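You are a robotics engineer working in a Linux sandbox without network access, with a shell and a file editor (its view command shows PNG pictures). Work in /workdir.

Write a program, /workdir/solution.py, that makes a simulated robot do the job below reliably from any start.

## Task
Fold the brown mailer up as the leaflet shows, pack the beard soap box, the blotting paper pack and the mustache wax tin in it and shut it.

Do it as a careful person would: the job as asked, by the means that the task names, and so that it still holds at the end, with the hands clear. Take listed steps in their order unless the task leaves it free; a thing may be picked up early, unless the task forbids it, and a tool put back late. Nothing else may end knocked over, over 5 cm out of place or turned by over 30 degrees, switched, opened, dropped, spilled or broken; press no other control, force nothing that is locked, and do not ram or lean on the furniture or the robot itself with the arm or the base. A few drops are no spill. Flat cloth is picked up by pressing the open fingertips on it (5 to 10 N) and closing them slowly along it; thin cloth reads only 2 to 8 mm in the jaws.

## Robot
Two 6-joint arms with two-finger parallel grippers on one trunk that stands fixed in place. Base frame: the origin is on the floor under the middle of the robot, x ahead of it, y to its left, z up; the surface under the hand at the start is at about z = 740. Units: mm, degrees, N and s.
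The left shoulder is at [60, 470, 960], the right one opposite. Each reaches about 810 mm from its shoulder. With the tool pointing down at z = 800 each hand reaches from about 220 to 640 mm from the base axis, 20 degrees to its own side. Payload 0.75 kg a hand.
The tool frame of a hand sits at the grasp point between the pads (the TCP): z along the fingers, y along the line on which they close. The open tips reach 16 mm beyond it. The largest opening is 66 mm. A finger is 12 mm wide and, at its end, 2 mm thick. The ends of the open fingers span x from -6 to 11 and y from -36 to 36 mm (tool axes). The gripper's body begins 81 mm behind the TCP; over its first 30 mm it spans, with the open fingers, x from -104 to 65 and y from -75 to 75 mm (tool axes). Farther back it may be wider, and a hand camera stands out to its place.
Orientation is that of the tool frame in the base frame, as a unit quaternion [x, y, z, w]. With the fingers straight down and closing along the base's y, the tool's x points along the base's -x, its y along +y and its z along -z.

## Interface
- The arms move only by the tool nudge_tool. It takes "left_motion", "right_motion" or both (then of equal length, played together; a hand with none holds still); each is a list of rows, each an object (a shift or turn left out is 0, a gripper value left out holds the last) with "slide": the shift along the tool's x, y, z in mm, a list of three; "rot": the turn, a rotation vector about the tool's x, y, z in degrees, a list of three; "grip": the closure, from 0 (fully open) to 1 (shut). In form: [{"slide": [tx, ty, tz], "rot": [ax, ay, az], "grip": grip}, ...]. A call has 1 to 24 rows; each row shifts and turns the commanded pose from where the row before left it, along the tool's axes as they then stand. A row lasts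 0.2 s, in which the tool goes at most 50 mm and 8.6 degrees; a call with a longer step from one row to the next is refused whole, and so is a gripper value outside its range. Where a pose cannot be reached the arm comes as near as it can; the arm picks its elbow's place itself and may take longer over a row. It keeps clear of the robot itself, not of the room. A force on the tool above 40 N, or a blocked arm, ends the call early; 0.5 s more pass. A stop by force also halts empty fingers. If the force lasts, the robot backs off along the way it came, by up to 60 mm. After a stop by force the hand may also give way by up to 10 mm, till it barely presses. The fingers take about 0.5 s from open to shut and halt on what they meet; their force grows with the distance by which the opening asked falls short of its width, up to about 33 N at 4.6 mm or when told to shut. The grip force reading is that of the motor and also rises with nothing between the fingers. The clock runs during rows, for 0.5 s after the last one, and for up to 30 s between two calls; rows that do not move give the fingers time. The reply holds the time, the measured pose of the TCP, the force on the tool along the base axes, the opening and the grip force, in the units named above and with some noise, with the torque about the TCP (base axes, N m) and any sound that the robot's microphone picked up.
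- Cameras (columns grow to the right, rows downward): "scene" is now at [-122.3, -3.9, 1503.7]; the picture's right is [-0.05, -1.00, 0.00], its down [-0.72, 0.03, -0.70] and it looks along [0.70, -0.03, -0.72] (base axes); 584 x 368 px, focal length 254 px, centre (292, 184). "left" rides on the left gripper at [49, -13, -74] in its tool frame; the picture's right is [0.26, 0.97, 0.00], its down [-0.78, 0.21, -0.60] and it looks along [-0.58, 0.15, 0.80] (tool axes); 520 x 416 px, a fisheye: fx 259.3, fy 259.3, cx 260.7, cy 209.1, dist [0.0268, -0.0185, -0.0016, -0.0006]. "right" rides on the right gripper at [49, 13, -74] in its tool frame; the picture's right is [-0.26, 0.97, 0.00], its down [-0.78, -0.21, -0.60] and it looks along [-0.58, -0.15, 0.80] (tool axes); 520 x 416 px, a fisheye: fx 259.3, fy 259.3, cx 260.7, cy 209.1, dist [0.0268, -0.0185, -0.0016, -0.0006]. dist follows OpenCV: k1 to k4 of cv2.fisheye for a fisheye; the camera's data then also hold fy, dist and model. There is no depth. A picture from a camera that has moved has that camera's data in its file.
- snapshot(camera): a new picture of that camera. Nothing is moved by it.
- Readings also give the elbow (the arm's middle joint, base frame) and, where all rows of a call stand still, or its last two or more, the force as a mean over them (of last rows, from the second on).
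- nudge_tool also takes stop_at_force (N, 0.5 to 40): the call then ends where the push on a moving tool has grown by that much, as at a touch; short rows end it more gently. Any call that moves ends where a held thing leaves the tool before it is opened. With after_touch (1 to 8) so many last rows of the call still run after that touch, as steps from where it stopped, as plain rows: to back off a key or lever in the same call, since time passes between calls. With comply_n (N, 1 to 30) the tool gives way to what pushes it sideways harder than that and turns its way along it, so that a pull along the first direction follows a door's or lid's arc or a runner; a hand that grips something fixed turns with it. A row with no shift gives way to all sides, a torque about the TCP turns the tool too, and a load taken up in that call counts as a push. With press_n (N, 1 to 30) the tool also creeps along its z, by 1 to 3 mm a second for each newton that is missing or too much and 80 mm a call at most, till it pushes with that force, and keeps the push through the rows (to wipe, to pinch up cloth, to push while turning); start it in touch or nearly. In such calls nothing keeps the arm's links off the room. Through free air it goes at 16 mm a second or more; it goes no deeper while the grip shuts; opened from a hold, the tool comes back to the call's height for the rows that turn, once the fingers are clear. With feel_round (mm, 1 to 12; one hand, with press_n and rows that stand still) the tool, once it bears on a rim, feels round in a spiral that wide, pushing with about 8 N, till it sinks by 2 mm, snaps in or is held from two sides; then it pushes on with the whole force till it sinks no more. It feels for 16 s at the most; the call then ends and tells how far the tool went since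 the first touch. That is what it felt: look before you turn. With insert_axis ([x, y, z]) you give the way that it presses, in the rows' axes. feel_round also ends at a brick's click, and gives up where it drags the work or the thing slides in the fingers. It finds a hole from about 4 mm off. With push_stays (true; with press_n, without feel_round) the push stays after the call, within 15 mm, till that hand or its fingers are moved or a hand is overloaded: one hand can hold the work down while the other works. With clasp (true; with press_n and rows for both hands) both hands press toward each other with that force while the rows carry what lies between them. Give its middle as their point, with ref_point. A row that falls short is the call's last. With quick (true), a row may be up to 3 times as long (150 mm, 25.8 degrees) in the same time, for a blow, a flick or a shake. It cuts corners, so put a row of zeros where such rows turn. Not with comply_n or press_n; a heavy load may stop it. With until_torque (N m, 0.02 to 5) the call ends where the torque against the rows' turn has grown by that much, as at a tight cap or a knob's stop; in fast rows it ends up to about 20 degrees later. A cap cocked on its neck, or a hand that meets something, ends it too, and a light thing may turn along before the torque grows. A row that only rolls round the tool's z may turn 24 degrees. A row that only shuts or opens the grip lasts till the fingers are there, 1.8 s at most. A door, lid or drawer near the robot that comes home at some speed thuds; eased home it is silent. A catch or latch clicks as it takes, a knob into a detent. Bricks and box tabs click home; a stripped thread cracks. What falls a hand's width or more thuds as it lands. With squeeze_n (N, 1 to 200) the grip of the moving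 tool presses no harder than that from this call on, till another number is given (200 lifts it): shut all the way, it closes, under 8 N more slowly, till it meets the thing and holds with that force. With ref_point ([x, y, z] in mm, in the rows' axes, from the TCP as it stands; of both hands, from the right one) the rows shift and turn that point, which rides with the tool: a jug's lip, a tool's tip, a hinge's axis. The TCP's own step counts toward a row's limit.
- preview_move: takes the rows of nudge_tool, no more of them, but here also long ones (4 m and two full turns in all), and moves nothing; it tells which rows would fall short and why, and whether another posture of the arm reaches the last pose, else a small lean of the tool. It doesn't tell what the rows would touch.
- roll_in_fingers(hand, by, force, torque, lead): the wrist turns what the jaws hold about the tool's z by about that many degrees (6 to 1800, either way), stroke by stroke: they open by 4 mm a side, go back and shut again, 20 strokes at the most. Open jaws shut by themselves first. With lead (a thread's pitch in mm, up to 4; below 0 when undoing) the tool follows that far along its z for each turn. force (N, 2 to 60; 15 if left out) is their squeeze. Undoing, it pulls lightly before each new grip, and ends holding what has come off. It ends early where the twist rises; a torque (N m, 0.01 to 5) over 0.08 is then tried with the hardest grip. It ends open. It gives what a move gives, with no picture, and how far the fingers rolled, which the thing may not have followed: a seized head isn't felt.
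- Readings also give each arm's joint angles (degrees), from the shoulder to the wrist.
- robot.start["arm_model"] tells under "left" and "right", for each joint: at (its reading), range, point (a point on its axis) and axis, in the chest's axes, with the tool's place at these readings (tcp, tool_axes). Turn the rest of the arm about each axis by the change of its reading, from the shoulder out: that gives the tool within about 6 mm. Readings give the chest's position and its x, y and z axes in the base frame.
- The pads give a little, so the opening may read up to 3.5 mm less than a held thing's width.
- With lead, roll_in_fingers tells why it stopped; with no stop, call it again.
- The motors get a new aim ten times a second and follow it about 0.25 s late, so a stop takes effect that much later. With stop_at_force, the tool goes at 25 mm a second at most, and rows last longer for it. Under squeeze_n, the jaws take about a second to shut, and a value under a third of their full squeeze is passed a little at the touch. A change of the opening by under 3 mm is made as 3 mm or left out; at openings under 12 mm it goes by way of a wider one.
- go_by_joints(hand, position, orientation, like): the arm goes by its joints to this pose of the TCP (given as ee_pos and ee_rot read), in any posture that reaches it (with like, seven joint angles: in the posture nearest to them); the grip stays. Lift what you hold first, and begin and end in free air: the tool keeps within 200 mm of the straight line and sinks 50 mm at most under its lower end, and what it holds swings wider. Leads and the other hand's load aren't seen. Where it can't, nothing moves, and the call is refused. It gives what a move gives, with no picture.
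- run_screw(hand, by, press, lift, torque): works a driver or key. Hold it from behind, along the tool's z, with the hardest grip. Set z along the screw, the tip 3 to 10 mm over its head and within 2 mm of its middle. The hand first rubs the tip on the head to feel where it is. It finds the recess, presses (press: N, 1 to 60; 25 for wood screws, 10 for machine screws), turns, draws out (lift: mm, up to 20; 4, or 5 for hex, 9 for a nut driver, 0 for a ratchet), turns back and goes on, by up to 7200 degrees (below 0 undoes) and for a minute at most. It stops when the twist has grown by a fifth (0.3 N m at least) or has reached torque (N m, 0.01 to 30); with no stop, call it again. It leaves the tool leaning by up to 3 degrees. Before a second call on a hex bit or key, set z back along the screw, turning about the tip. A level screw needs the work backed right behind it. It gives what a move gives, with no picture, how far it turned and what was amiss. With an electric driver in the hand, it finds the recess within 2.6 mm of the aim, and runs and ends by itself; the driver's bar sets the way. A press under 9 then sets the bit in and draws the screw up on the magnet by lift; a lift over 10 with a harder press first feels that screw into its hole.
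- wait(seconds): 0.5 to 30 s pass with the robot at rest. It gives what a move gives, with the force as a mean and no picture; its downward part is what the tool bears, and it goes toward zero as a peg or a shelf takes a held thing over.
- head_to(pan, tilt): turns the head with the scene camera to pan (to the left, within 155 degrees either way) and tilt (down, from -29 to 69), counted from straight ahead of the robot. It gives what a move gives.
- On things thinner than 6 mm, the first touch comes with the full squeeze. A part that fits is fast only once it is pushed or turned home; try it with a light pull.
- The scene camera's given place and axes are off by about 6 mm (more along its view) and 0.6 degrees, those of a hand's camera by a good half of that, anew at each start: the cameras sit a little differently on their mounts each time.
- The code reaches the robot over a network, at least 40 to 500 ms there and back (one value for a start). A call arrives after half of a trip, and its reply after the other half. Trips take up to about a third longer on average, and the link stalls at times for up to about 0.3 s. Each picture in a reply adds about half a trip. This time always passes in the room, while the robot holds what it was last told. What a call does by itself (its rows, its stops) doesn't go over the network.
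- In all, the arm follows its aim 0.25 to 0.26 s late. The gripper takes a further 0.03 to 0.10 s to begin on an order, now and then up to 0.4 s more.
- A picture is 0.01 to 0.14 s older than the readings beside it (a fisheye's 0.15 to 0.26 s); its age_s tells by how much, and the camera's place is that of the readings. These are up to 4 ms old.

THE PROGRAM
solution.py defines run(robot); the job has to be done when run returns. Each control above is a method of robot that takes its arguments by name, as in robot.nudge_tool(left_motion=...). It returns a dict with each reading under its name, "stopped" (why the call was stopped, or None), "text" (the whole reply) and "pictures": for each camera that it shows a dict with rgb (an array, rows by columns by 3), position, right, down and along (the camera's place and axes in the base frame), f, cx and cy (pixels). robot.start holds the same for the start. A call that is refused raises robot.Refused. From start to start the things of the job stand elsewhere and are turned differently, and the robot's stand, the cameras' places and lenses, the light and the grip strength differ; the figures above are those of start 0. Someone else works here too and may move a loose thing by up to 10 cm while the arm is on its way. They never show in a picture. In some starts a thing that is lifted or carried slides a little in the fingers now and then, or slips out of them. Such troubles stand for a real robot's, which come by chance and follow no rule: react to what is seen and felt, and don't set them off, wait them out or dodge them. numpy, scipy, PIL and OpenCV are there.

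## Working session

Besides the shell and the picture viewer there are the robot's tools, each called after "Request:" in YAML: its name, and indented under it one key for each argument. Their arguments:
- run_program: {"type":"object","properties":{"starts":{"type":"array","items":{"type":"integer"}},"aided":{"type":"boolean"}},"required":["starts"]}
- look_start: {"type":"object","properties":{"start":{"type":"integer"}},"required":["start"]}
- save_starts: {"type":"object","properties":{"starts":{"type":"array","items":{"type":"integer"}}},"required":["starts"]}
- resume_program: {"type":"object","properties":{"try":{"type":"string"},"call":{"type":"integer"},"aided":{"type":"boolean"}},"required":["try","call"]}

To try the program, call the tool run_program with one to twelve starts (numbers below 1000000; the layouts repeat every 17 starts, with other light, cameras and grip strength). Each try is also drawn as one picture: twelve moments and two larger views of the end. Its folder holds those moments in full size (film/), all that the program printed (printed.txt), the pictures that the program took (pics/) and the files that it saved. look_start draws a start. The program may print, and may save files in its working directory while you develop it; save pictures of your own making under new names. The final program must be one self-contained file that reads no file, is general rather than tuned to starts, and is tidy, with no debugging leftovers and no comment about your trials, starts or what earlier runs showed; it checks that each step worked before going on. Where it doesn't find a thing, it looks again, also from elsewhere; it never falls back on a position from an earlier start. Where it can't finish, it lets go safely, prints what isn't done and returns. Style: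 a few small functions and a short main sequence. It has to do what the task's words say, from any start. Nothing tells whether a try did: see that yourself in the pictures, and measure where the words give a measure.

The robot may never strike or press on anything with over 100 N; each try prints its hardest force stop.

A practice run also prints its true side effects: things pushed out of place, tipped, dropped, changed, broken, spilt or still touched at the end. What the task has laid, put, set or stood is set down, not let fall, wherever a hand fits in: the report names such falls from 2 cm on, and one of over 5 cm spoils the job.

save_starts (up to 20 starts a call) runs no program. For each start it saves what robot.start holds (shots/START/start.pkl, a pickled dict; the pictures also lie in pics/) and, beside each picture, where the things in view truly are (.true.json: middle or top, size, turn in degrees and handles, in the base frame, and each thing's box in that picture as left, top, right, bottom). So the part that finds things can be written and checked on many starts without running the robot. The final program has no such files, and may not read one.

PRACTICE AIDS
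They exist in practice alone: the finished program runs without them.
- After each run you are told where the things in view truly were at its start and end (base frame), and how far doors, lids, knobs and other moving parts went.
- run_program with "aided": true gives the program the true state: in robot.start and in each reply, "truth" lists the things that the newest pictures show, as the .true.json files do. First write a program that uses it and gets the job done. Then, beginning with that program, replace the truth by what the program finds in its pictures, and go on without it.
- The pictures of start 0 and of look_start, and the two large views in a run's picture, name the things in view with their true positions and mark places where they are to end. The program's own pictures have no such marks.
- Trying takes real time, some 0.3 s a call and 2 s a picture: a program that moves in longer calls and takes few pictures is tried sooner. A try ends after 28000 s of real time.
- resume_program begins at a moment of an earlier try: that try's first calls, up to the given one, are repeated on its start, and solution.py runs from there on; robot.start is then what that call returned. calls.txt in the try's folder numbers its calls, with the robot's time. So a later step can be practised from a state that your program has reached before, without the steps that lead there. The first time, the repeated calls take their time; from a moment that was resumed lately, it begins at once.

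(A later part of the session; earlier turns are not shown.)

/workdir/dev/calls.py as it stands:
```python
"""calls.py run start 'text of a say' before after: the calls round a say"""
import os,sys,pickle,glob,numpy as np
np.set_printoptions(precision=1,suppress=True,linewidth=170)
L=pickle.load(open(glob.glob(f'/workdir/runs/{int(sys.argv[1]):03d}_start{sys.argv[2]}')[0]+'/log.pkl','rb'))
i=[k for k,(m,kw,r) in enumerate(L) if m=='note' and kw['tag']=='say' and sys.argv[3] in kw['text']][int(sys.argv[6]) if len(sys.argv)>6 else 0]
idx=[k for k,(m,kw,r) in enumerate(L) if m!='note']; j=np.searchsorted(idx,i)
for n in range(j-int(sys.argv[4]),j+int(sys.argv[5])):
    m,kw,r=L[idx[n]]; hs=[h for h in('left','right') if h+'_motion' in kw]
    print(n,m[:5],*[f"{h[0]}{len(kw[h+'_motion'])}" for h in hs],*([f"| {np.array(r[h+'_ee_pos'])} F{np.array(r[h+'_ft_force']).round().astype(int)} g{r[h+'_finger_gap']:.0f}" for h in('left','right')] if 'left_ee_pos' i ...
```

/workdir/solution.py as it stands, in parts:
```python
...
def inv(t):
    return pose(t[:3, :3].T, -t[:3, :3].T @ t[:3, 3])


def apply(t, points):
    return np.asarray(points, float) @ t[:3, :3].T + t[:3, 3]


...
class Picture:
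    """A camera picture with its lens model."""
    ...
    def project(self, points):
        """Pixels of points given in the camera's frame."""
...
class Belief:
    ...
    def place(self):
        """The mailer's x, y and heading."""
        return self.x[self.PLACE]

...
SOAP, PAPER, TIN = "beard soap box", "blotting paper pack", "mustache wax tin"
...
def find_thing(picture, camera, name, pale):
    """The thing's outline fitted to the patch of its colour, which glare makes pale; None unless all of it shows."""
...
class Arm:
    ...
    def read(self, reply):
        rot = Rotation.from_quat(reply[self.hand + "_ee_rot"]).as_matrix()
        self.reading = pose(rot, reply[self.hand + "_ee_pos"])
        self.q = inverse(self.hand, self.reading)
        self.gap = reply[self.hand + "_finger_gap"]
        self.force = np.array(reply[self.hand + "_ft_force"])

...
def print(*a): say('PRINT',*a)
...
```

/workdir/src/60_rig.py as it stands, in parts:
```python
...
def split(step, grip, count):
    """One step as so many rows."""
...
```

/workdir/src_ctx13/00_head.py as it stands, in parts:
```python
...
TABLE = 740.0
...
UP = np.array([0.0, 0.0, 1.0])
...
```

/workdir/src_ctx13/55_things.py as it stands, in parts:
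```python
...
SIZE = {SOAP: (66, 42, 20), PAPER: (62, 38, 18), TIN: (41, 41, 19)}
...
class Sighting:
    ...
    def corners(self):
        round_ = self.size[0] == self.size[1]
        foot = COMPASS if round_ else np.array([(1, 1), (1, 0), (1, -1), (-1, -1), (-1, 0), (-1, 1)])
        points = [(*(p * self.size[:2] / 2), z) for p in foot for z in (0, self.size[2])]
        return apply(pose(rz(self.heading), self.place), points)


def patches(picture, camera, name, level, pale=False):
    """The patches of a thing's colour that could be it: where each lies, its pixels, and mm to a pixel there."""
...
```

```bash
cd /workdir && ls runs/071_start116/pics/*.png | xargs -n1 basename | tr '\n' ' '; cat dev/replay.py | head -60; ls dev
```

```text
000_left.png 000_right.png 000_scene.png 002_left.png 004_right.png 006_scene.png 008_left.png 011_left.png 013_left.png 017_right.png 020_right.png 022_right.png 028_scene.png 029_scene.png 030_scene.png 031_scene.png 034_left.png 037_left.png 039_left.png 073_scene.png 076_left.png 081_left.png 083_left.png 086_left.png 123_scene.png 126_right.png 128_right.png 131_right.png 137_scene.png 138_left.png 139_right.png 140_scene.png 142_left.png 145_scene.png 146_scene.png 147_scene.png 149_left.png 152_scene.png 153_scene.png 156_right.png 158_right.png 160_right.png 195_scene.png 197_left.png 198_scene.png 201_right.png 204_scene.png 205_left.png 206_right.png 207_scene.png 209_left.png 211_scene.png 212_scene.png 213_scene.png 215_left.png 217_scene.png 218_scene.png 219_scene.png 220_left.png 221_right.png 222_scene.png 224_left.png 226_scene.png 227_scene.png 229_left.png 230_scene.png 232_scene.png 234_left.png 236_scene.png 237_scene.png 240_right.png 246_scene.png 247_left.png 248_right.png 249_scene.png 251_left.png 253_scene.png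 254_scene.png 255_scene.png 257_left.png 259_scene.png 260_scene.png 263_left.png 269_scene.png 270_left.png 271_right.png 272_scene.png 274_left.png 276_scene.png 277_scene.png 279_left.png 280_scene.png """replay.py RUN START: run the program of a try on its saved pictures with ideal arms; keeps the belief after each step"""
import sys,glob,os,json,pickle,numpy as np
from PIL import Image
d=glob.glob(f'/workdir/runs/{int(sys.argv[1]):03d}_start{sys.argv[2]}')[0]
exec(open(d+'/solution.py').read())
fs=sorted((int(os.path.basename(f).split('_')[0]),f) for f in glob.glob(d+'/pics/*.png'))[3:]
snaps=[int(l.split()[0]) for l in open(d+'/calls.txt') if 'snapshot' in l]; assert len(snaps)==len(fs),(len(snaps),len(fs))
used=[0]; states=[]
class Robot:
    class Refused(Exception): pass
    def __init__(s):
        s.start={'stopped':None,'text':''}
        for h in SIDE:
            t=home(h).tool; s.start.update({h+'_ee_rot':Rotation.from_matrix(t[:3,:3]).as_quat(),h+'_ee_pos':t[:3,3],h+'_finger_gap':66.,h+'_ft_force':[0,0,0]})
    def head_to(s,**k): return s.start
    def snapshot(s,camera):
        f=fs[used[0]][1]; assert camera in os.path.basename(f),(camera,f); used[0]+=1
        return {'pictures':{camera:{**json.load(open(f[:-3]+'json')),'rgb':np.array(Image.open(f).convert('RGB'))}}}
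def _move(s,paths,step=0):
    for h,w in paths.items(): a=s.arms[h]; a.way=w[-1]; a.q=s.belief.joints(h,a.way.tool); a.gap=a.way.gap
def _grip(s,h,gap):
    a=s.arms[h]; a.way=a.way.shifted(0*UP,gap); a.gap=max(gap,3); return a.gap
Rig.move=_move; Rig.grip=_grip; Rig.take=lambda s,r:None
Rig.jump=lambda s,h,t:_move(s,{h:[Way(t,s.arms[h].way.gap)]}); Rig.feel=lambda s,h,way,*a,**k:_move(s,{h:[way]})
Rig.press=Rig.settle=Rig.pause=lambda *a,**k:None
check_hold=lambda *a:None
def latch_side(hand,holder): hand.rig.clicks+=2; hand.leave()
_attempt=attempt
def attempt(rig,aim,*a):
    r=_attempt(rig,aim,*a); B=rig.belief
    states.append(dict(aim=aim,call=snaps[used[0]-1],x=B.x.copy(),cov=B.cov.copy(),locked=dict(B.locked),clicks=rig.clicks))
    print(aim,snaps[used[0]-1],B.place().round(1),{k:round(v) for k,v in B.angles().items() if k in('lid','tuck','left wing','right wing','back')},flush=True)
    pickle.dump(states,open(d+'/states.pkl','wb')); return r
run(Robot())
build.py
build2.py
cal1.pkl
cal1.py
cal2.py
cal3.py
cal4.pkl
cal4.py
cal5.py
calls.py
d.py
dd
de
df
dfull.py
dry.py
e1.py
e10.py
e11.py
e12.py
e13.py
e14.py
e15.py
e16.py
e17.py
e18.py
e19.py
e2.py
e20.py
e21.py
e22.py
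e23.py
e24.py
e25.py
e26.py
e27.py
e28.py
e29.py
e3.py
e4.py
e5.py
e6.py
e7.py
e8.py
e9.py
e_cal.py
ed.py
final.py
fing.py
full.py
geo.py
kin.py
lib.py
lib0.py
mosaic.png
mosaic.py
moves.py
neg.py
ov.py
pk.py
poses004.pkl
rec.py
replay.py
seg
series.py
sheet.png
sheet.py
show.py
ss
sum.py
sv.py
tr.py
true_poses.npy
view.py
```

```bash
cd /workdir && cat > dev/fp.py <<'E'
import sys,glob,os,json,numpy as np
from PIL import Image,ImageDraw
exec(open('/workdir/solution.py').read())
d='/workdir/runs/071_start116/pics/'
def load(f): return Picture({**json.load(open(f[:-3]+'json')),'rgb':np.array(Image.open(f).convert('RGB'))})
for f in sorted(glob.glob(d+'*scene.png')):
    p=load(f)
    for pale in (False,True):
        t=find_thing(p,p.pose,TIN,pale)
        if t: 
            print(os.path.basename(f),pale,t.place.round(),round(t.miss,2),p.project(apply(inv(p.pose),t.place)).round());break
E
python3 dev/fp.py
```

```text
Traceback (most recent call last):
  File "/workdir/dev/fp.py", line 11, in <module>
    print(os.path.basename(f),pale,t.place.round(),round(t.miss,2),p.project(apply(inv(p.pose),t.place)).round());break
    ~~~~~^^^^^^^^^^^^^^^^^^^^^^^^^^^^^^^^^^^^^^^^^^^^^^^^^^^^^^^^^^^^^^^^^^^^^^^^^^^^^^^^^^^^^^^^^^^^^^^^^^^^^^^^
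  File "<string>", line 1887, in print
  File "<string>", line 1843, in say
  File "<string>", line 1831, in note
AttributeError: 'NoneType' object has no attribute 'note'
```

```bash
cd /workdir && sed -i "s/^exec(open('\/workdir\/solution.py').read())/import builtins; exec(open('\/workdir\/solution.py').read()); print=builtins.print/" dev/fp.py && python3 dev/fp.py; cat dev/build.py dev/final.py; cat dev/full.py
```

```text
000_scene.png False [ 469. -271.  740.] 0.37 [360. 213.]
006_scene.png False [ 473. -269.  740.] 0.39 [376. 164.]
028_scene.png False [ 473. -270.  740.] 0.34 [376. 164.]
029_scene.png False [ 473. -269.  740.] 0.38 [376. 164.]
030_scene.png False [ 473. -269.  740.] 0.38 [376. 164.]
031_scene.png False [ 473. -269.  740.] 0.39 [376. 164.]
073_scene.png False [ 473. -270.  740.] 0.35 [376. 164.]
123_scene.png False [ 473. -270.  740.] 0.33 [376. 164.]
137_scene.png True [ 526. -315.  740.] 0.75 [388. 152.]
140_scene.png True [ 526. -315.  740.] 0.74 [388. 152.]
145_scene.png True [ 526. -316.  740.] 0.73 [388. 152.]
146_scene.png True [ 526. -316.  740.] 0.73 [388. 152.]
147_scene.png True [ 526. -316.  740.] 0.72 [388. 152.]
152_scene.png False [ 524. -315.  740.] 1.04 [388. 152.]
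153_scene.png True [ 526. -316.  740.] 0.72 [388. 152.]
207_scene.png True [156. -10. 740.] 1.07 [296. 259.]
212_scene.png True [158.  69. 740.] 1.0 [266. 258.]
218_scene.png True [ 156. -358.  740.] 0.99 [430. 260.]
219_scene.png True [140.  -3. 740.] 1.06 [293. 265.]
222_scene.png True [ 156. -416.  740.] 0.58 [452. 259.]
230_scene.png True [130. 283. 740.] 1.0 [181. 269.]
232_scene.png True [ 186. -354.  740.] 0.82 [425. 249.]
236_scene.png True [149. -35. 740.] 1.26 [306. 262.]
237_scene.png True [ 147. -256.  740.] 1.04 [391. 263.]
246_scene.png True [181.  25. 740.] 0.75 [283. 250.]
249_scene.png True [150.  16. 740.] 1.27 [286. 262.]
254_scene.png True [160. 112. 740.] 0.73 [249. 258.]
255_scene.png True [142. -16. 740.] 1.12 [298. 264.]
260_scene.png True [158. 206. 740.] 1.18 [213. 259.]
272_scene.png True [159. 114. 740.] 1.23 [249. 258.]
280_scene.png True [185. 134. 740.] 1.03 [242. 249.]
"""build.py exp.py [run start checkpoint]: make solution.py for an experiment; prints what resume_program needs"""
import sys,glob,pickle
s=''.join(open(f).read() for f in sorted(glob.glob('/workdir/src/[0-8]*.py')))
s+=open('/workdir/dev/rec.py').read()+'\n'+open(sys.argv[1]).read()
if len(sys.argv)>2:
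    d=glob.glob(f'/workdir/runs/{int(sys.argv[2]):03d}_start{sys.argv[3]}')[0]
    L=pickle.load(open(d+'/log.pkl','rb')); c=[kw for m,kw,r in L if m=='note' and kw['tag']=='checkpoint' and kw['name']==sys.argv[4]][int(sys.argv[5]) if len(sys.argv)>5 else -1]
    total=sum(m not in('note','start') for m,_,_ in L); lines=open(d+'/calls.txt').read().strip().split('\n'); last=int(lines[-1].split()[0])
    s+=f'\nSTATE={c["state"]!r}\nRESUME={sys.argv[4]!r}\n'; print('resume',d,'call',c['call']+last-total)
else: s+='\nSTATE=None\nRESUME=None\n'
compile(s,'solution.py','exec'); open('/workdir/solution.py','w').write(s)
"""make the final solution.py from src, without the development hooks"""
import glob,re,sys,subprocess
s=''.join(open(f).read() for f in sorted(glob.glob('/workdir/src/[0-8]*.py')))
def once(a,b):
    global s
    assert s.count(a)==1,(a,s.count(a)); s=s.replace(a,b)
once('''    if not skip(rig, 'cal'):
        calibrate(rig)
        for hand in SIDE:
            rig.swing(hand, post(hand))
        mark(rig, 'cal')
''','''    calibrate(rig)
    for hand in SIDE:
        rig.swing(hand, post(hand))
''')
once("if rig.pictures: ","")
once('''    edges["miss"] = found - slope @ dx
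    edges["agree"] = (weight > 0) & (np.abs(edges["miss"]) < 1.5)''','''    edges["agree"] = (weight > 0) & (np.abs(found - slope @ dx) < 1.5)''')
once('''    thing = find_thing(picture, view, name, False) or find_thing(picture, view, name, True)
    report(rig, camera, name, thing)
    return thing
''','''    return find_thing(picture, view, name, False) or find_thing(picture, view, name, True)
''')
s=re.sub(r'(?m)^ *(say\(|watch\(|mark\(|WATCH\[:\]|if skip\(|self\.edges =|best\.miss =).*\n','',s)
s=re.sub(r'\n\n\n\n+','\n\n\n',s).rstrip('\n')+'\n'
for w in 'say(','watch(','mark(','WATCH','skip(','report(','truth','hasattr': assert w not in s,w
compile(s,'solution.py','exec'); open(sys.argv[1] if len(sys.argv)>1 else '/workdir/solution.py','w').write(s)
print(len(s.split('\n')),'lines; longest',max(map(len,s.split('\n'))))
VERBOSE=False
```

```bash
cd /workdir && cat > dev/fp.py <<'E'
import sys,glob,os,json,pickle,numpy as np,builtins
from PIL import Image
exec(''.join(open(f).read() for f in sorted(glob.glob('/workdir/src/[0-5]*.py'))))
def load(f): return Picture({**json.load(open(f[:-3]+'json')),'rgb':np.array(Image.open(f).convert('RGB'))})
out=[]
for d in sorted(glob.glob(f'/workdir/runs/{sys.argv[1]}_start*'))[int(sys.argv[2])::2]:
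    L=pickle.load(open(d+'/log.pkl','rb'))
    fs=sorted((int(os.path.basename(f).split('_')[0]),f) for f in glob.glob(d+'/pics/*.png'))[3:]
    truth={}; k=0
    for m,kw,r in L:
        if m=='note': continue
        for t in r.get('truth') or []:
            if t['name'] in SIZE: truth[t['name']]=np.array(t['centre'])
        if m!='snapshot': continue
        f=fs[k][1]; k+=1
        if k%3: continue
        p=load(f)
        for name in SIZE:
            for pale in (False,True):
                for place,pixels,scale in patches(p,p.pose,name,TABLE,pale):
                    m=np.zeros(p.light.shape,np.uint8); cv2.fillPoly(m,[pixels.astype(np.int32)],1)
                    ring=(cv2.dilate(m,np.ones((9,9)))>0)&(cv2.dilate(m,np.ones((5,5)))==0)
                    out.append((f,name,pale,place,np.linalg.norm((place-truth.get(name,np.zeros(3)))[:2]),np.median(p.light[m>0])/p.white,np.mean(p.dark[ring]),m.sum()*scale**2))
pickle.dump(out,open(f'dev/fp{sys.argv[2]}.pkl','wb'))
E
(time python3 dev/fp.py 071 0) 2>&1 | tail -5 & python3 dev/fp.py 071 1; wait
python3 - <<'E'
import pickle,numpy as np
o=pickle.load(open('/workdir/dev/fp0.pkl','rb'))+pickle.load(open('/workdir/dev/fp1.pkl','rb'))
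for name in sorted({x[1] for x in o}):
  for pale in (False,True):
    for cam in('scene','hand'):
      s=[x for x in o if x[1]==name and x[2]==pale and ('scene' in x[0])==(cam=='scene')]
      for lab,ss in(('T',[x for x in s if x[4]<60]),('F',[x for x in s if x[4]>=60])):
        if ss: print(name[:5],pale,cam,lab,len(ss),'light',np.percentile([x[5] for x in ss],[0,2,10,50,90,100]).round(2),'ring',np.percentile([x[6] for x in ss],[0,10,50,90,100]).round(2))
E
```

```text
real	0m11.003s
user	0m10.395s
sys	0m0.444s
beard False scene T 179 light [0.26 0.27 0.65 0.8  0.91 0.97] ring [0.   0.   0.11 0.43 0.93]
beard False hand T 153 light [0.23 0.51 0.67 0.75 0.89 0.97] ring [0.   0.   0.   0.68 0.99]
beard False hand F 48 light [0.17 0.17 0.39 0.73 0.82 0.87] ring [0.   0.   0.   0.41 1.  ]
beard True scene T 180 light [0.23 0.25 0.57 0.79 0.91 0.98] ring [0.   0.   0.11 0.42 0.89]
beard True scene F 2 light [0.18 0.18 0.18 0.19 0.2  0.2 ] ring [0.26 0.31 0.51 0.71 0.76]
beard True hand T 156 light [0.22 0.47 0.67 0.76 0.88 0.96] ring [0.   0.   0.   0.68 0.99]
beard True hand F 87 light [0.16 0.17 0.18 0.71 0.81 0.96] ring [0.   0.   0.18 1.   1.  ]
blott False scene T 200 light [0.29 0.32 0.63 0.99 1.04 1.08] ring [0.   0.   0.   0.52 0.98]
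blott False scene F 2 light [0.2  0.2  0.21 0.29 0.37 0.39] ring [0.09 0.17 0.46 0.76 0.83]
blott False hand T 152 light [0.48 0.52 0.83 0.92 1.04 1.1 ] ring [0.   0.   0.   0.5  0.72]
blott False hand F 46 light [0.16 0.22 0.8  0.87 0.95 0.99] ring [0.   0.   0.   0.28 1.  ]
blott True scene T 199 light [0.26 0.3  0.59 0.99 1.03 1.06] ring [0.   0.   0.   0.51 0.88]
blott True scene F 210 light [0.16 0.17 0.18 0.22 0.33 0.4 ] ring [0.   0.61 0.86 1.   1.  ]
blott True hand T 156 light [0.28 0.49 0.82 0.93 1.03 1.1 ] ring [0.   0.   0.01 0.55 0.73]
blott True hand F 92 light [0.16 0.16 0.19 0.25 0.95 1.04] ring [0.   0.   0.34 1.   1.  ]
musta False scene T 176 light [0.41 0.48 0.67 0.88 0.96 1.04] ring [0.   0.   0.   0.38 1.  ]
musta False scene F 7 light [1.02 1.02 1.02 1.03 1.03 1.03] ring [0. 0. 0. 0. 0.]
musta False hand T 101 light [0.48 0.51 0.62 0.8  0.89 0.99] ring [0.   0.   0.   0.5  0.77]
musta False hand F 42 light [0.17 0.17 0.46 0.79 0.96 1.34] ring [0.   0.   0.   0.37 1.  ]
musta True scene T 177 light [0.41 0.49 0.65 0.88 0.95 1.02] ring [0.   0.   0.   0.35 1.  ]
musta True scene F 402 light [0.15 0.16 0.18 0.31 0.39 1.12] ring [0.   0.27 0.85 1.   1.  ]
musta True hand T 102 light [0.25 0.48 0.61 0.79 0.9  0.99] ring [0.   0.   0.   0.54 0.77]
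musta True hand F 108 light [0.16 0.17 0.24 0.43 0.96 1.31] ring [0.   0.   0.53 1.   1.  ]
```

```bash
cd /workdir && cat > dev/fp.py <<'E'
import sys,glob,os,json,pickle,numpy as np,builtins
from PIL import Image
exec(''.join(open(f).read() for f in sorted(glob.glob('/workdir/src/[0-5]*.py'))))
def load(f): return Picture({**json.load(open(f[:-3]+'json')),'rgb':np.array(Image.open(f).convert('RGB'))})
out=[]
for d in sorted(sum((glob.glob(f'/workdir/runs/{r}_start*') for r in sys.argv[1].split(',')),[]))[int(sys.argv[2])::2]:
    if not os.path.exists(d+'/log.pkl'): continue
    L=pickle.load(open(d+'/log.pkl','rb'))
    fs=sorted((int(os.path.basename(f).split('_')[0]),f) for f in glob.glob(d+'/pics/*.png'))[3:]
    if len(fs)!=sum(m=='snapshot' for m,_,_ in L): print('skip',d); continue
    truth={}; k=0
    for m,kw,r in L:
        if m=='note': continue
        for t in r.get('truth') or []:
            if t['name'] in SIZE: truth[t['name']]=np.array(t['centre'])
        if m!='snapshot': continue
        f=fs[k][1]; k+=1
        if k%2: continue
        p=load(f)
        for name in SIZE:
            for pale in (False,True):
                t=find_thing(p,p.pose,name,pale)
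                if t:
                    px=p.project(apply(inv(p.pose),t.place+10*UP))
                    c=p.project(apply(inv(p.pose),t.corners()))
                    m=np.zeros(p.light.shape,np.uint8); cv2.fillConvexPoly(m,cv2.convexHull(c.astype(np.int32)),1)
                    ring=(cv2.dilate(m,np.ones((9,9)))>0)&(cv2.dilate(m,np.ones((5,5)))==0)
                    out.append((f,name,pale,t.place,np.linalg.norm((t.place-truth.get(name,np.zeros(3)))[:2]),np.median(p.light[m>0])/p.white,np.mean(p.dark[ring]),t.miss,px,truth.get(name))); break
pickle.dump(out,open(f'dev/fp{sys.argv[2]}.pkl','wb'))
E
ls -d runs/*/log.pkl | cut -c6-8 | uniq -c | tail -25 | tr '\n' ' '
(time python3 dev/fp.py 071 0) 2>&1 | tail -5 & python3 dev/fp.py 071 1; wait
cat > dev/fp2.py <<'E'
import pickle,numpy as np
o=pickle.load(open('/workdir/dev/fp0.pkl','rb'))+pickle.load(open('/workdir/dev/fp1.pkl','rb'))
for name in sorted({x[1] for x in o}):
  for pale in (False,True):
    for cam in('scene','hand'):
      s=[x for x in o if x[1]==name and x[2]==pale and ('scene' in x[0])==(cam=='scene')]
      for lab,ss in(('T',[x for x in s if x[4]<80]),('F',[x for x in s if x[4]>=80])):
        if ss: print(name[:5],pale,cam,lab,len(ss),'light',np.percentile([x[5] for x in ss],[0,2,10,50,90,100]).round(2),'ring',np.percentile([x[6] for x in ss],[0,10,50,90,100]).round(2))
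for x in o:
    if x[4]>80 and x[5]>0.42 and (x[9] is None or x[9][2]<760) and x[4]>130: print(x[0][14:],x[1][:5],x[2],x[3].round(),round(x[4]),round(x[5],2),round(x[6],2),round(x[7],2),x[8].round())
E
python3 dev/fp2.py | head -90
```

```text
      1 046       1 047       1 048       6 049       8 050      10 051       1 052       1 053       1 054       1 055      10 056      10 057       1 058       1 059       1 060      12 061       1 062       1 063       1 065       1 066       1 067       1 068       1 069       1 070      12 071 
real	0m29.753s
user	0m28.823s
sys	0m0.543s
beard False scene T 201 light [0.31 0.62 0.71 0.86 0.92 0.98] ring [0.   0.   0.   0.29 0.43]
beard False hand T 106 light [0.41 0.51 0.66 0.75 0.84 0.92] ring [0.   0.   0.   0.61 0.81]
beard False hand F 20 light [0.46 0.47 0.52 0.65 0.84 0.84] ring [0.   0.   0.   0.42 0.46]
beard True scene T 9 light [0.3  0.3  0.31 0.35 0.37 0.38] ring [0.2  0.21 0.22 0.22 0.23]
beard True hand T 4 light [0.77 0.77 0.78 0.79 0.81 0.81] ring [0.   0.   0.44 0.95 0.97]
beard True hand F 14 light [0.77 0.77 0.78 0.82 0.84 0.85] ring [0. 0. 0. 0. 0.]
blott False scene T 188 light [0.3  0.41 0.89 1.01 1.05 1.08] ring [0.   0.   0.   0.26 0.55]
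blott False hand T 142 light [0.42 0.49 0.79 0.91 1.02 1.09] ring [0.   0.   0.   0.4  0.74]
blott False hand F 20 light [0.19 0.23 0.75 0.85 0.9  0.91] ring [0.   0.   0.   0.07 1.  ]
blott True scene T 34 light [0.31 0.33 0.38 0.79 1.04 1.05] ring [0.   0.   0.32 0.47 0.51]
blott True scene F 12 light [0.18 0.18 0.18 0.19 0.2  0.26] ring [0.45 0.66 0.8  0.84 0.89]
blott True hand T 11 light [0.43 0.52 0.89 0.95 1.01 1.08] ring [0.   0.   0.   0.21 0.54]
blott True hand F 24 light [0.18 0.18 0.19 0.56 0.92 0.94] ring [0.  0.  0.1 1.  1. ]
musta False scene T 248 light [0.44 0.51 0.65 0.89 0.97 1.04] ring [0.   0.   0.   0.17 0.82]
musta False hand T 146 light [0.49 0.57 0.66 0.82 0.93 1.04] ring [0.   0.   0.   0.23 0.7 ]
musta False hand F 26 light [0.26 0.48 0.71 0.84 0.88 0.97] ring [0.   0.   0.   0.08 0.9 ]
musta True scene T 12 light [0.39 0.4  0.43 0.89 0.91 0.92] ring [0.  0.  0.  0.2 0.2]
musta True scene F 21 light [0.18 0.19 0.19 0.3  0.34 1.07] ring [0.   0.67 0.89 1.   1.  ]
musta True hand T 18 light [0.47 0.5  0.7  0.94 1.   1.01] ring [0.   0.   0.   0.21 0.27]
musta True hand F 23 light [0.23 0.23 0.24 0.77 0.88 1.04] ring [0.   0.   0.   0.79 0.98]
071_start118/pics/476_right.png beard False [445. 508. 740.] 133 0.52 0.43 0.38 [282. 211.]
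071_start118/pics/727_right.png musta True [426. 588. 740.] 953 1.04 0.15 1.02 [292. 218.]
071_start118/pics/1107_right.png musta True [444. 565. 740.] 605 0.99 0.53 1.0 [285. 216.]
071_start122/pics/175_scene.png musta True [795. 227. 740.] 734 1.04 0.0 0.88 [248. 119.]
071_start122/pics/1227_scene.png musta True [330. 550. 740.] 915 1.07 0.0 0.69 [152. 196.]
071_start121/pics/209_left.png musta False [ 567. -497.  740.] 146 0.71 0.0 0.39 [275. 222.]
071_start121/pics/234_left.png musta False [ 543. -612.  740.] 248 0.69 0.0 1.28 [119. 364.]
071_start121/pics/297_left.png musta False [ 566. -496.  740.] 145 0.76 0.0 0.34 [276. 221.]
071_start121/pics/425_left.png musta False [ 567. -497.  740.] 146 0.76 0.15 0.41 [276. 221.]
071_start123/pics/125_right.png blott True [350. 301. 740.] 152 0.86 0.0 1.11 [292. 222.]
071_start123/pics/174_right.png blott True [350. 300. 740.] 154 0.88 0.0 0.95 [292. 220.]
071_start123/pics/342_right.png blott True [351. 302. 740.] 152 0.93 0.0 1.05 [292. 219.]
071_start123/pics/419_right.png blott True [350. 300. 740.] 153 0.94 0.0 1.08 [292. 219.]
071_start123/pics/507_right.png blott True [350. 302. 740.] 152 0.91 0.0 1.05 [293. 220.]
071_start123/pics/676_right.png blott True [350. 302. 740.] 152 0.92 0.0 1.01 [292. 219.]
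071_start123/pics/847_right.png blott True [351. 303. 740.] 151 0.9 0.0 1.11 [292. 220.]
```

```bash
cd /workdir && python3 dev/sum.py 71 122 | cut -c1-200; dev/ss 71 122 | grep -a -E "PRINT|T |down|see " | cut -c1-170
```

```text
122 (L3): cal | clear | bring:  (273,19,6) | bring:  (278,10,1) | **PRINT lift the lid: a move was stopped: stopped in row 4 (right hand): the force on the tool passed its limit at 40 N (the readings 
[9] T cal
[15] down beard soap box [-1.9 -0.2 -0.8] 41.0 [-2.   1.6 10.2]
[19] down mustache wax tin [-1.  -1.8  0.2] 40.3 [-2.  -0.2  9.2]
[23] T clear the bench
[29] T bring the blank to 278
[32] T bring the blank to 278
[35] PRINT lift the lid: a move was stopped: stopped in row 4 (right hand): the force on the tool passed its limit at 40 N (the readings are from after the stop); the com
[38] T lift the lid
[44] T lift the lid
[47] T bring the blank to 370
[50] T bring the blank to 370
[53] PRINT raise the front wall: a move was stopped: stopped in row 5 (right hand): the force on the tool passed its limit at 40 N (the readings are from after the stop);
[56] T raise the front wall
[59] T bring the blank to 385
[62] PRINT raise the front wall: a move was stopped: stopped in row 4 (right hand): the force on the tool passed its limit at 40 N (the readings are from after the stop);
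[65] T raise the front wall
[68] T bring the blank to 387
[74] T raise the front wall
[77] T bring the blank to 362
[82] T raise the back wall
[87] T fold in the right ears
[92] T fold in the left ears
[98] T raise the left wall
[100] T squared left
[100] T rolled left
[103] T roll the left wall
[106] T seat the left wall
[112] T raise the right wall
[114] T squared right
[114] T rolled right
[117] T roll the right wall
[120] T seat the right wall
[125] down beard soap box [-0.9  1.5  4.9] 41.0 [-1.9  1.7  6.1]
[128] T pack the beard soap box
[133] down blotting paper pack [-1.1  2.  -0.3] 36.2 [-1.7  2.8  4.2]
[136] T pack the blotting paper pack
[141] down mustache wax tin [ 1.8  0.7 10.9] 40.1 [-2.2 -3.8  4.6]
[144] T pack the mustache wax tin
[149] T fold the tuck flap
[154] T fold the left wing
[159] T fold the right wing
[164] T shut the lid
```

View /workdir/runs/071_start122/film.png

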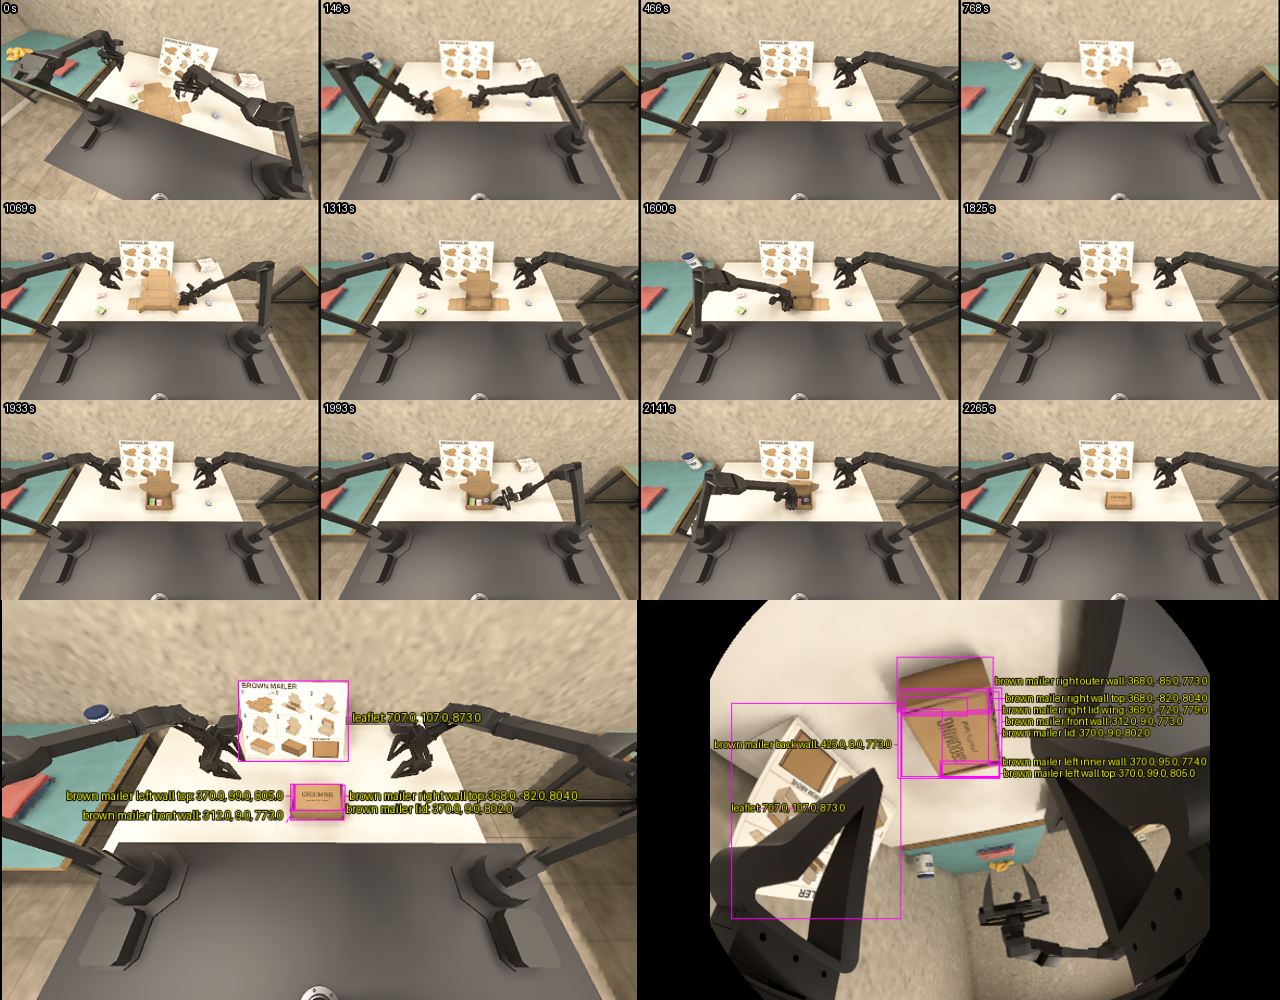

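```bash
cd /workdir && python3 dev/calls.py 71 122 'PRINT lift the lid' 14 3 | cut -c1-200; echo; python3 dev/calls.py 71 122 'PRINT raise the front' 14 3 0| cut -c1-200; echo;  python3 dev/calls.py 71 122 'PRINT raise the front' 14 3 1| cut -c1-200; dev/ss 71 122 | sed -n 1,40p | cut -c1-200
```

```text
/workdir/runs/071_start122
[9] T cal
[15] down beard soap box [-1.9 -0.2 -0.8] 41.0 [-2.   1.6 10.2]
[19] down mustache wax tin [-1.  -1.8  0.2] 40.3 [-2.  -0.2  9.2]
[23] shares 0.7 0.9 0.8 err [0. 0. 0.]
[23] T clear the bench
[29] shares 0.72 0.86 0.93 err [-0.7 -0.9  0.3]
[29] T bring the blank to 278
[32] shares 0.72 0.85 0.92 err [-1. -1. -0.]
[32] T bring the blank to 278
[34] shares 0.66 0.83 err [-1.6 -0.5 -0.2]
[35] 0 -0 0 | want [181 104   4] off [-0.  -1.  -0.4] gap 66 F [ 3 -3 -2] [ 1  1 16]
[35] 0 -0 0 | want [181 104   4] off [-0.9  0.4 -0.5] gap 66 F [4 1 4] [ 0  1 18]
[35] 0 -0 0 | want [181 104   4] off [-1.   0.2 -0.1] gap 66 F [7 3 0] [-5 -4 22]
[35] 1 -1 -0 | want [164 104  74] off [-23.9 -21.6  -2.2] gap 66 F [ 4 -3 -2] [-4 -1 19]
[35] 1 -1 -0 | want [185 107  26] off [-0.1 -0.8  0.2] gap 66 F [-3  3  1] [ 1  3 17]
[35] slip 0
[35] 1 -1 -0 | want [181 104   4] off [ 3.8  1.9 -0.3] gap 66 F [ 6 -3 -1] [ 1  4 17]
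[35] 1 -1 -0 | want [181 104   4] off [-1.4 -0.2 -0.4] gap 66 F [ 6 -1  7] [ 0  4 15]
[35] 1 -1 -0 | want [181 104   4] off [-1.7 -0.6  0.2] gap 66 F [9 5 5] [-4 -1 17]
[35] 1 -1 -0 | want [164 104  74] off [-33.1 -29.   -2.5] gap 66 F [ 4 -4 -2] [-4 -1 17]
[35] 1 -1 -0 | want [185 107  26] off [ 0.9 -0.6 -0.4] gap 66 F [-4  2  0] [ 0  0 20]
[35] slip 2
[35] 1 -1 -0 | want [181 104   4] off [ 3.8  2.4 -0.5] gap 66 F [ 5 -4  0] [ 0  1 21]
[35] 1 -1 -0 | want [181 104   4] off [-1.4 -0.8 -0.1] gap 66 F [ 5 -2  1] [-1  0 18]
[35] 1 -1 -0 | want [181 104   4] off [-2.9 -1.8  0.2] gap 66 F [8 2 1] [-4 -2 17]
[35] 0 -0 -0 | want [164 104  74] off [-24.8 -23.6  -1.7] gap 66 F [ 2 -5 -1] [-4  0 16]
[35] 0 -0 -0 | want [185 107  26] off [ 0.1 -1.4  0.2] gap 66 F [-3  3  1] [-1  0 18]
[35] slip 1
[35] 0 -0 -0 | want [181 104   4] off [ 3.   1.8 -0.3] gap 66 F [ 4 -3  0] [-1 -1 19]
[35] 0 -0 -0 | want [181 104   4] off [-3.7 -2.5 -0.4] gap 66 F [2 1 2] [-1  0 20]
[35] 0 -0 -0 | want [181 104   4] off [-4.1 -2.3 -0.1] gap 66 F [5 2 1] [-4 -6 20]
[35] PRINT lift the lid: a move was stopped: stopped in row 4 (right hand): the force on the tool passed its limit at 40 N (the readings are from after the stop); the commanded pose is now the measure
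[38] shares 0.71 0.83 0.93 err [-1.5 -0.5  0.3]
[38] T lift the lid
[40] shares 0.64 0.83 err [-1.4 -0.9  0.1]
[41] 0 -0 -0 | want [181 104   4] off [-0.8 -0.  -0.2] gap 66 F [ 2 -1 -1] [-1  0 18]
[41] 0 -0 -0 | want [181 104   4] off [-0.5 -0.4 -0.4] gap 66 F [ 6 -2  5] [-1  0 17]
[41] 0 -0 -0 | want [181 104   4] off [-1.1 -0.5  0. ] gap 66 F [ 7  3 -1] [-6 -3 20]
[41] 16 13 11 | want [164 104  74] off [-1.5 -0.2 -1.9] gap 66 F [ 9  1 -1] [-5 -5 21]Traceback (most recent call last):
  File "/workdir/dev/calls.py", line 9, in <module>
    print(n,m[:5],*[f"{h[0]}{len(kw[h+'_motion'])}" for h in hs],*([f"| {np.array(r[h+'_ee_pos'])} F{np.array(r[h+'_ft_force']).round().astype(int)} g{r[h+'_finger_gap']:.0f}" for h in('left','right')] if 'left_ee_pos' in r else []),(r.get('stopped') or '')[:30],r.get('heard',''),*[f"box {t['centre']} {t['yaw']+90} t{t['tilt']}" for t in r.get('truth') or [] if t['name']=='brown mailer'],*[f"{t['name'][13:]} {t['now']}" for t in r.get('truth') or [] if t['name'][13:] in os.environ.get('W','').split(',')])
                                                                                                                                                                                                                                                                                                                                                                                                                             ~^^^^^^^
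KeyError: 'now'
Traceback (most recent call last):
  File "/workdir/dev/calls.py", line 9, in <module>
    print(n,m[:5],*[f"{h[0]}{len(kw[h+'_motion'])}" for h in hs],*([f"| {np.array(r[h+'_ee_pos'])} F{np.array(r[h+'_ft_force']).round().astype(int)} g{r[h+'_finger_gap']:.0f}" for h in('left','right')] if 'left_ee_pos' in r else []),(r.get('stopped') or '')[:30],r.get('heard',''),*[f"box {t['centre']} {t['yaw']+90} t{t['tilt']}" for t in r.get('truth') or [] if t['name']=='brown mailer'],*[f"{t['name'][13:]} {t['now']}" for t in r.get('truth') or [] if t['name'][13:] in os.environ.get('W','').split(',')])
                                                                                                                                                                                                                                                                                                                                                                                                                             ~^^^^^^^
KeyError: 'now'
Traceback (most recent call last):
  File "/workdir/dev/calls.py", line 9, in <module>
    print(n,m[:5],*[f"{h[0]}{len(kw[h+'_motion'])}" for h in hs],*([f"| {np.array(r[h+'_ee_pos'])} F{np.array(r[h+'_ft_force']).round().astype(int)} g{r[h+'_finger_gap']:.0f}" for h in('left','right')] if 'left_ee_pos' in r else []),(r.get('stopped') or '')[:30],r.get('heard',''),*[f"box {t['centre']} {t['yaw']+90} t{t['tilt']}" for t in r.get('truth') or [] if t['name']=='brown mailer'],*[f"{t['name'][13:]} {t['now']}" for t in r.get('truth') or [] if t['name'][13:] in os.environ.get('W','').split(',')])
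                                                                                                                                                                                                                                                                                                                                                                                                                             ~^^^^^^^
KeyError: 'now'
```

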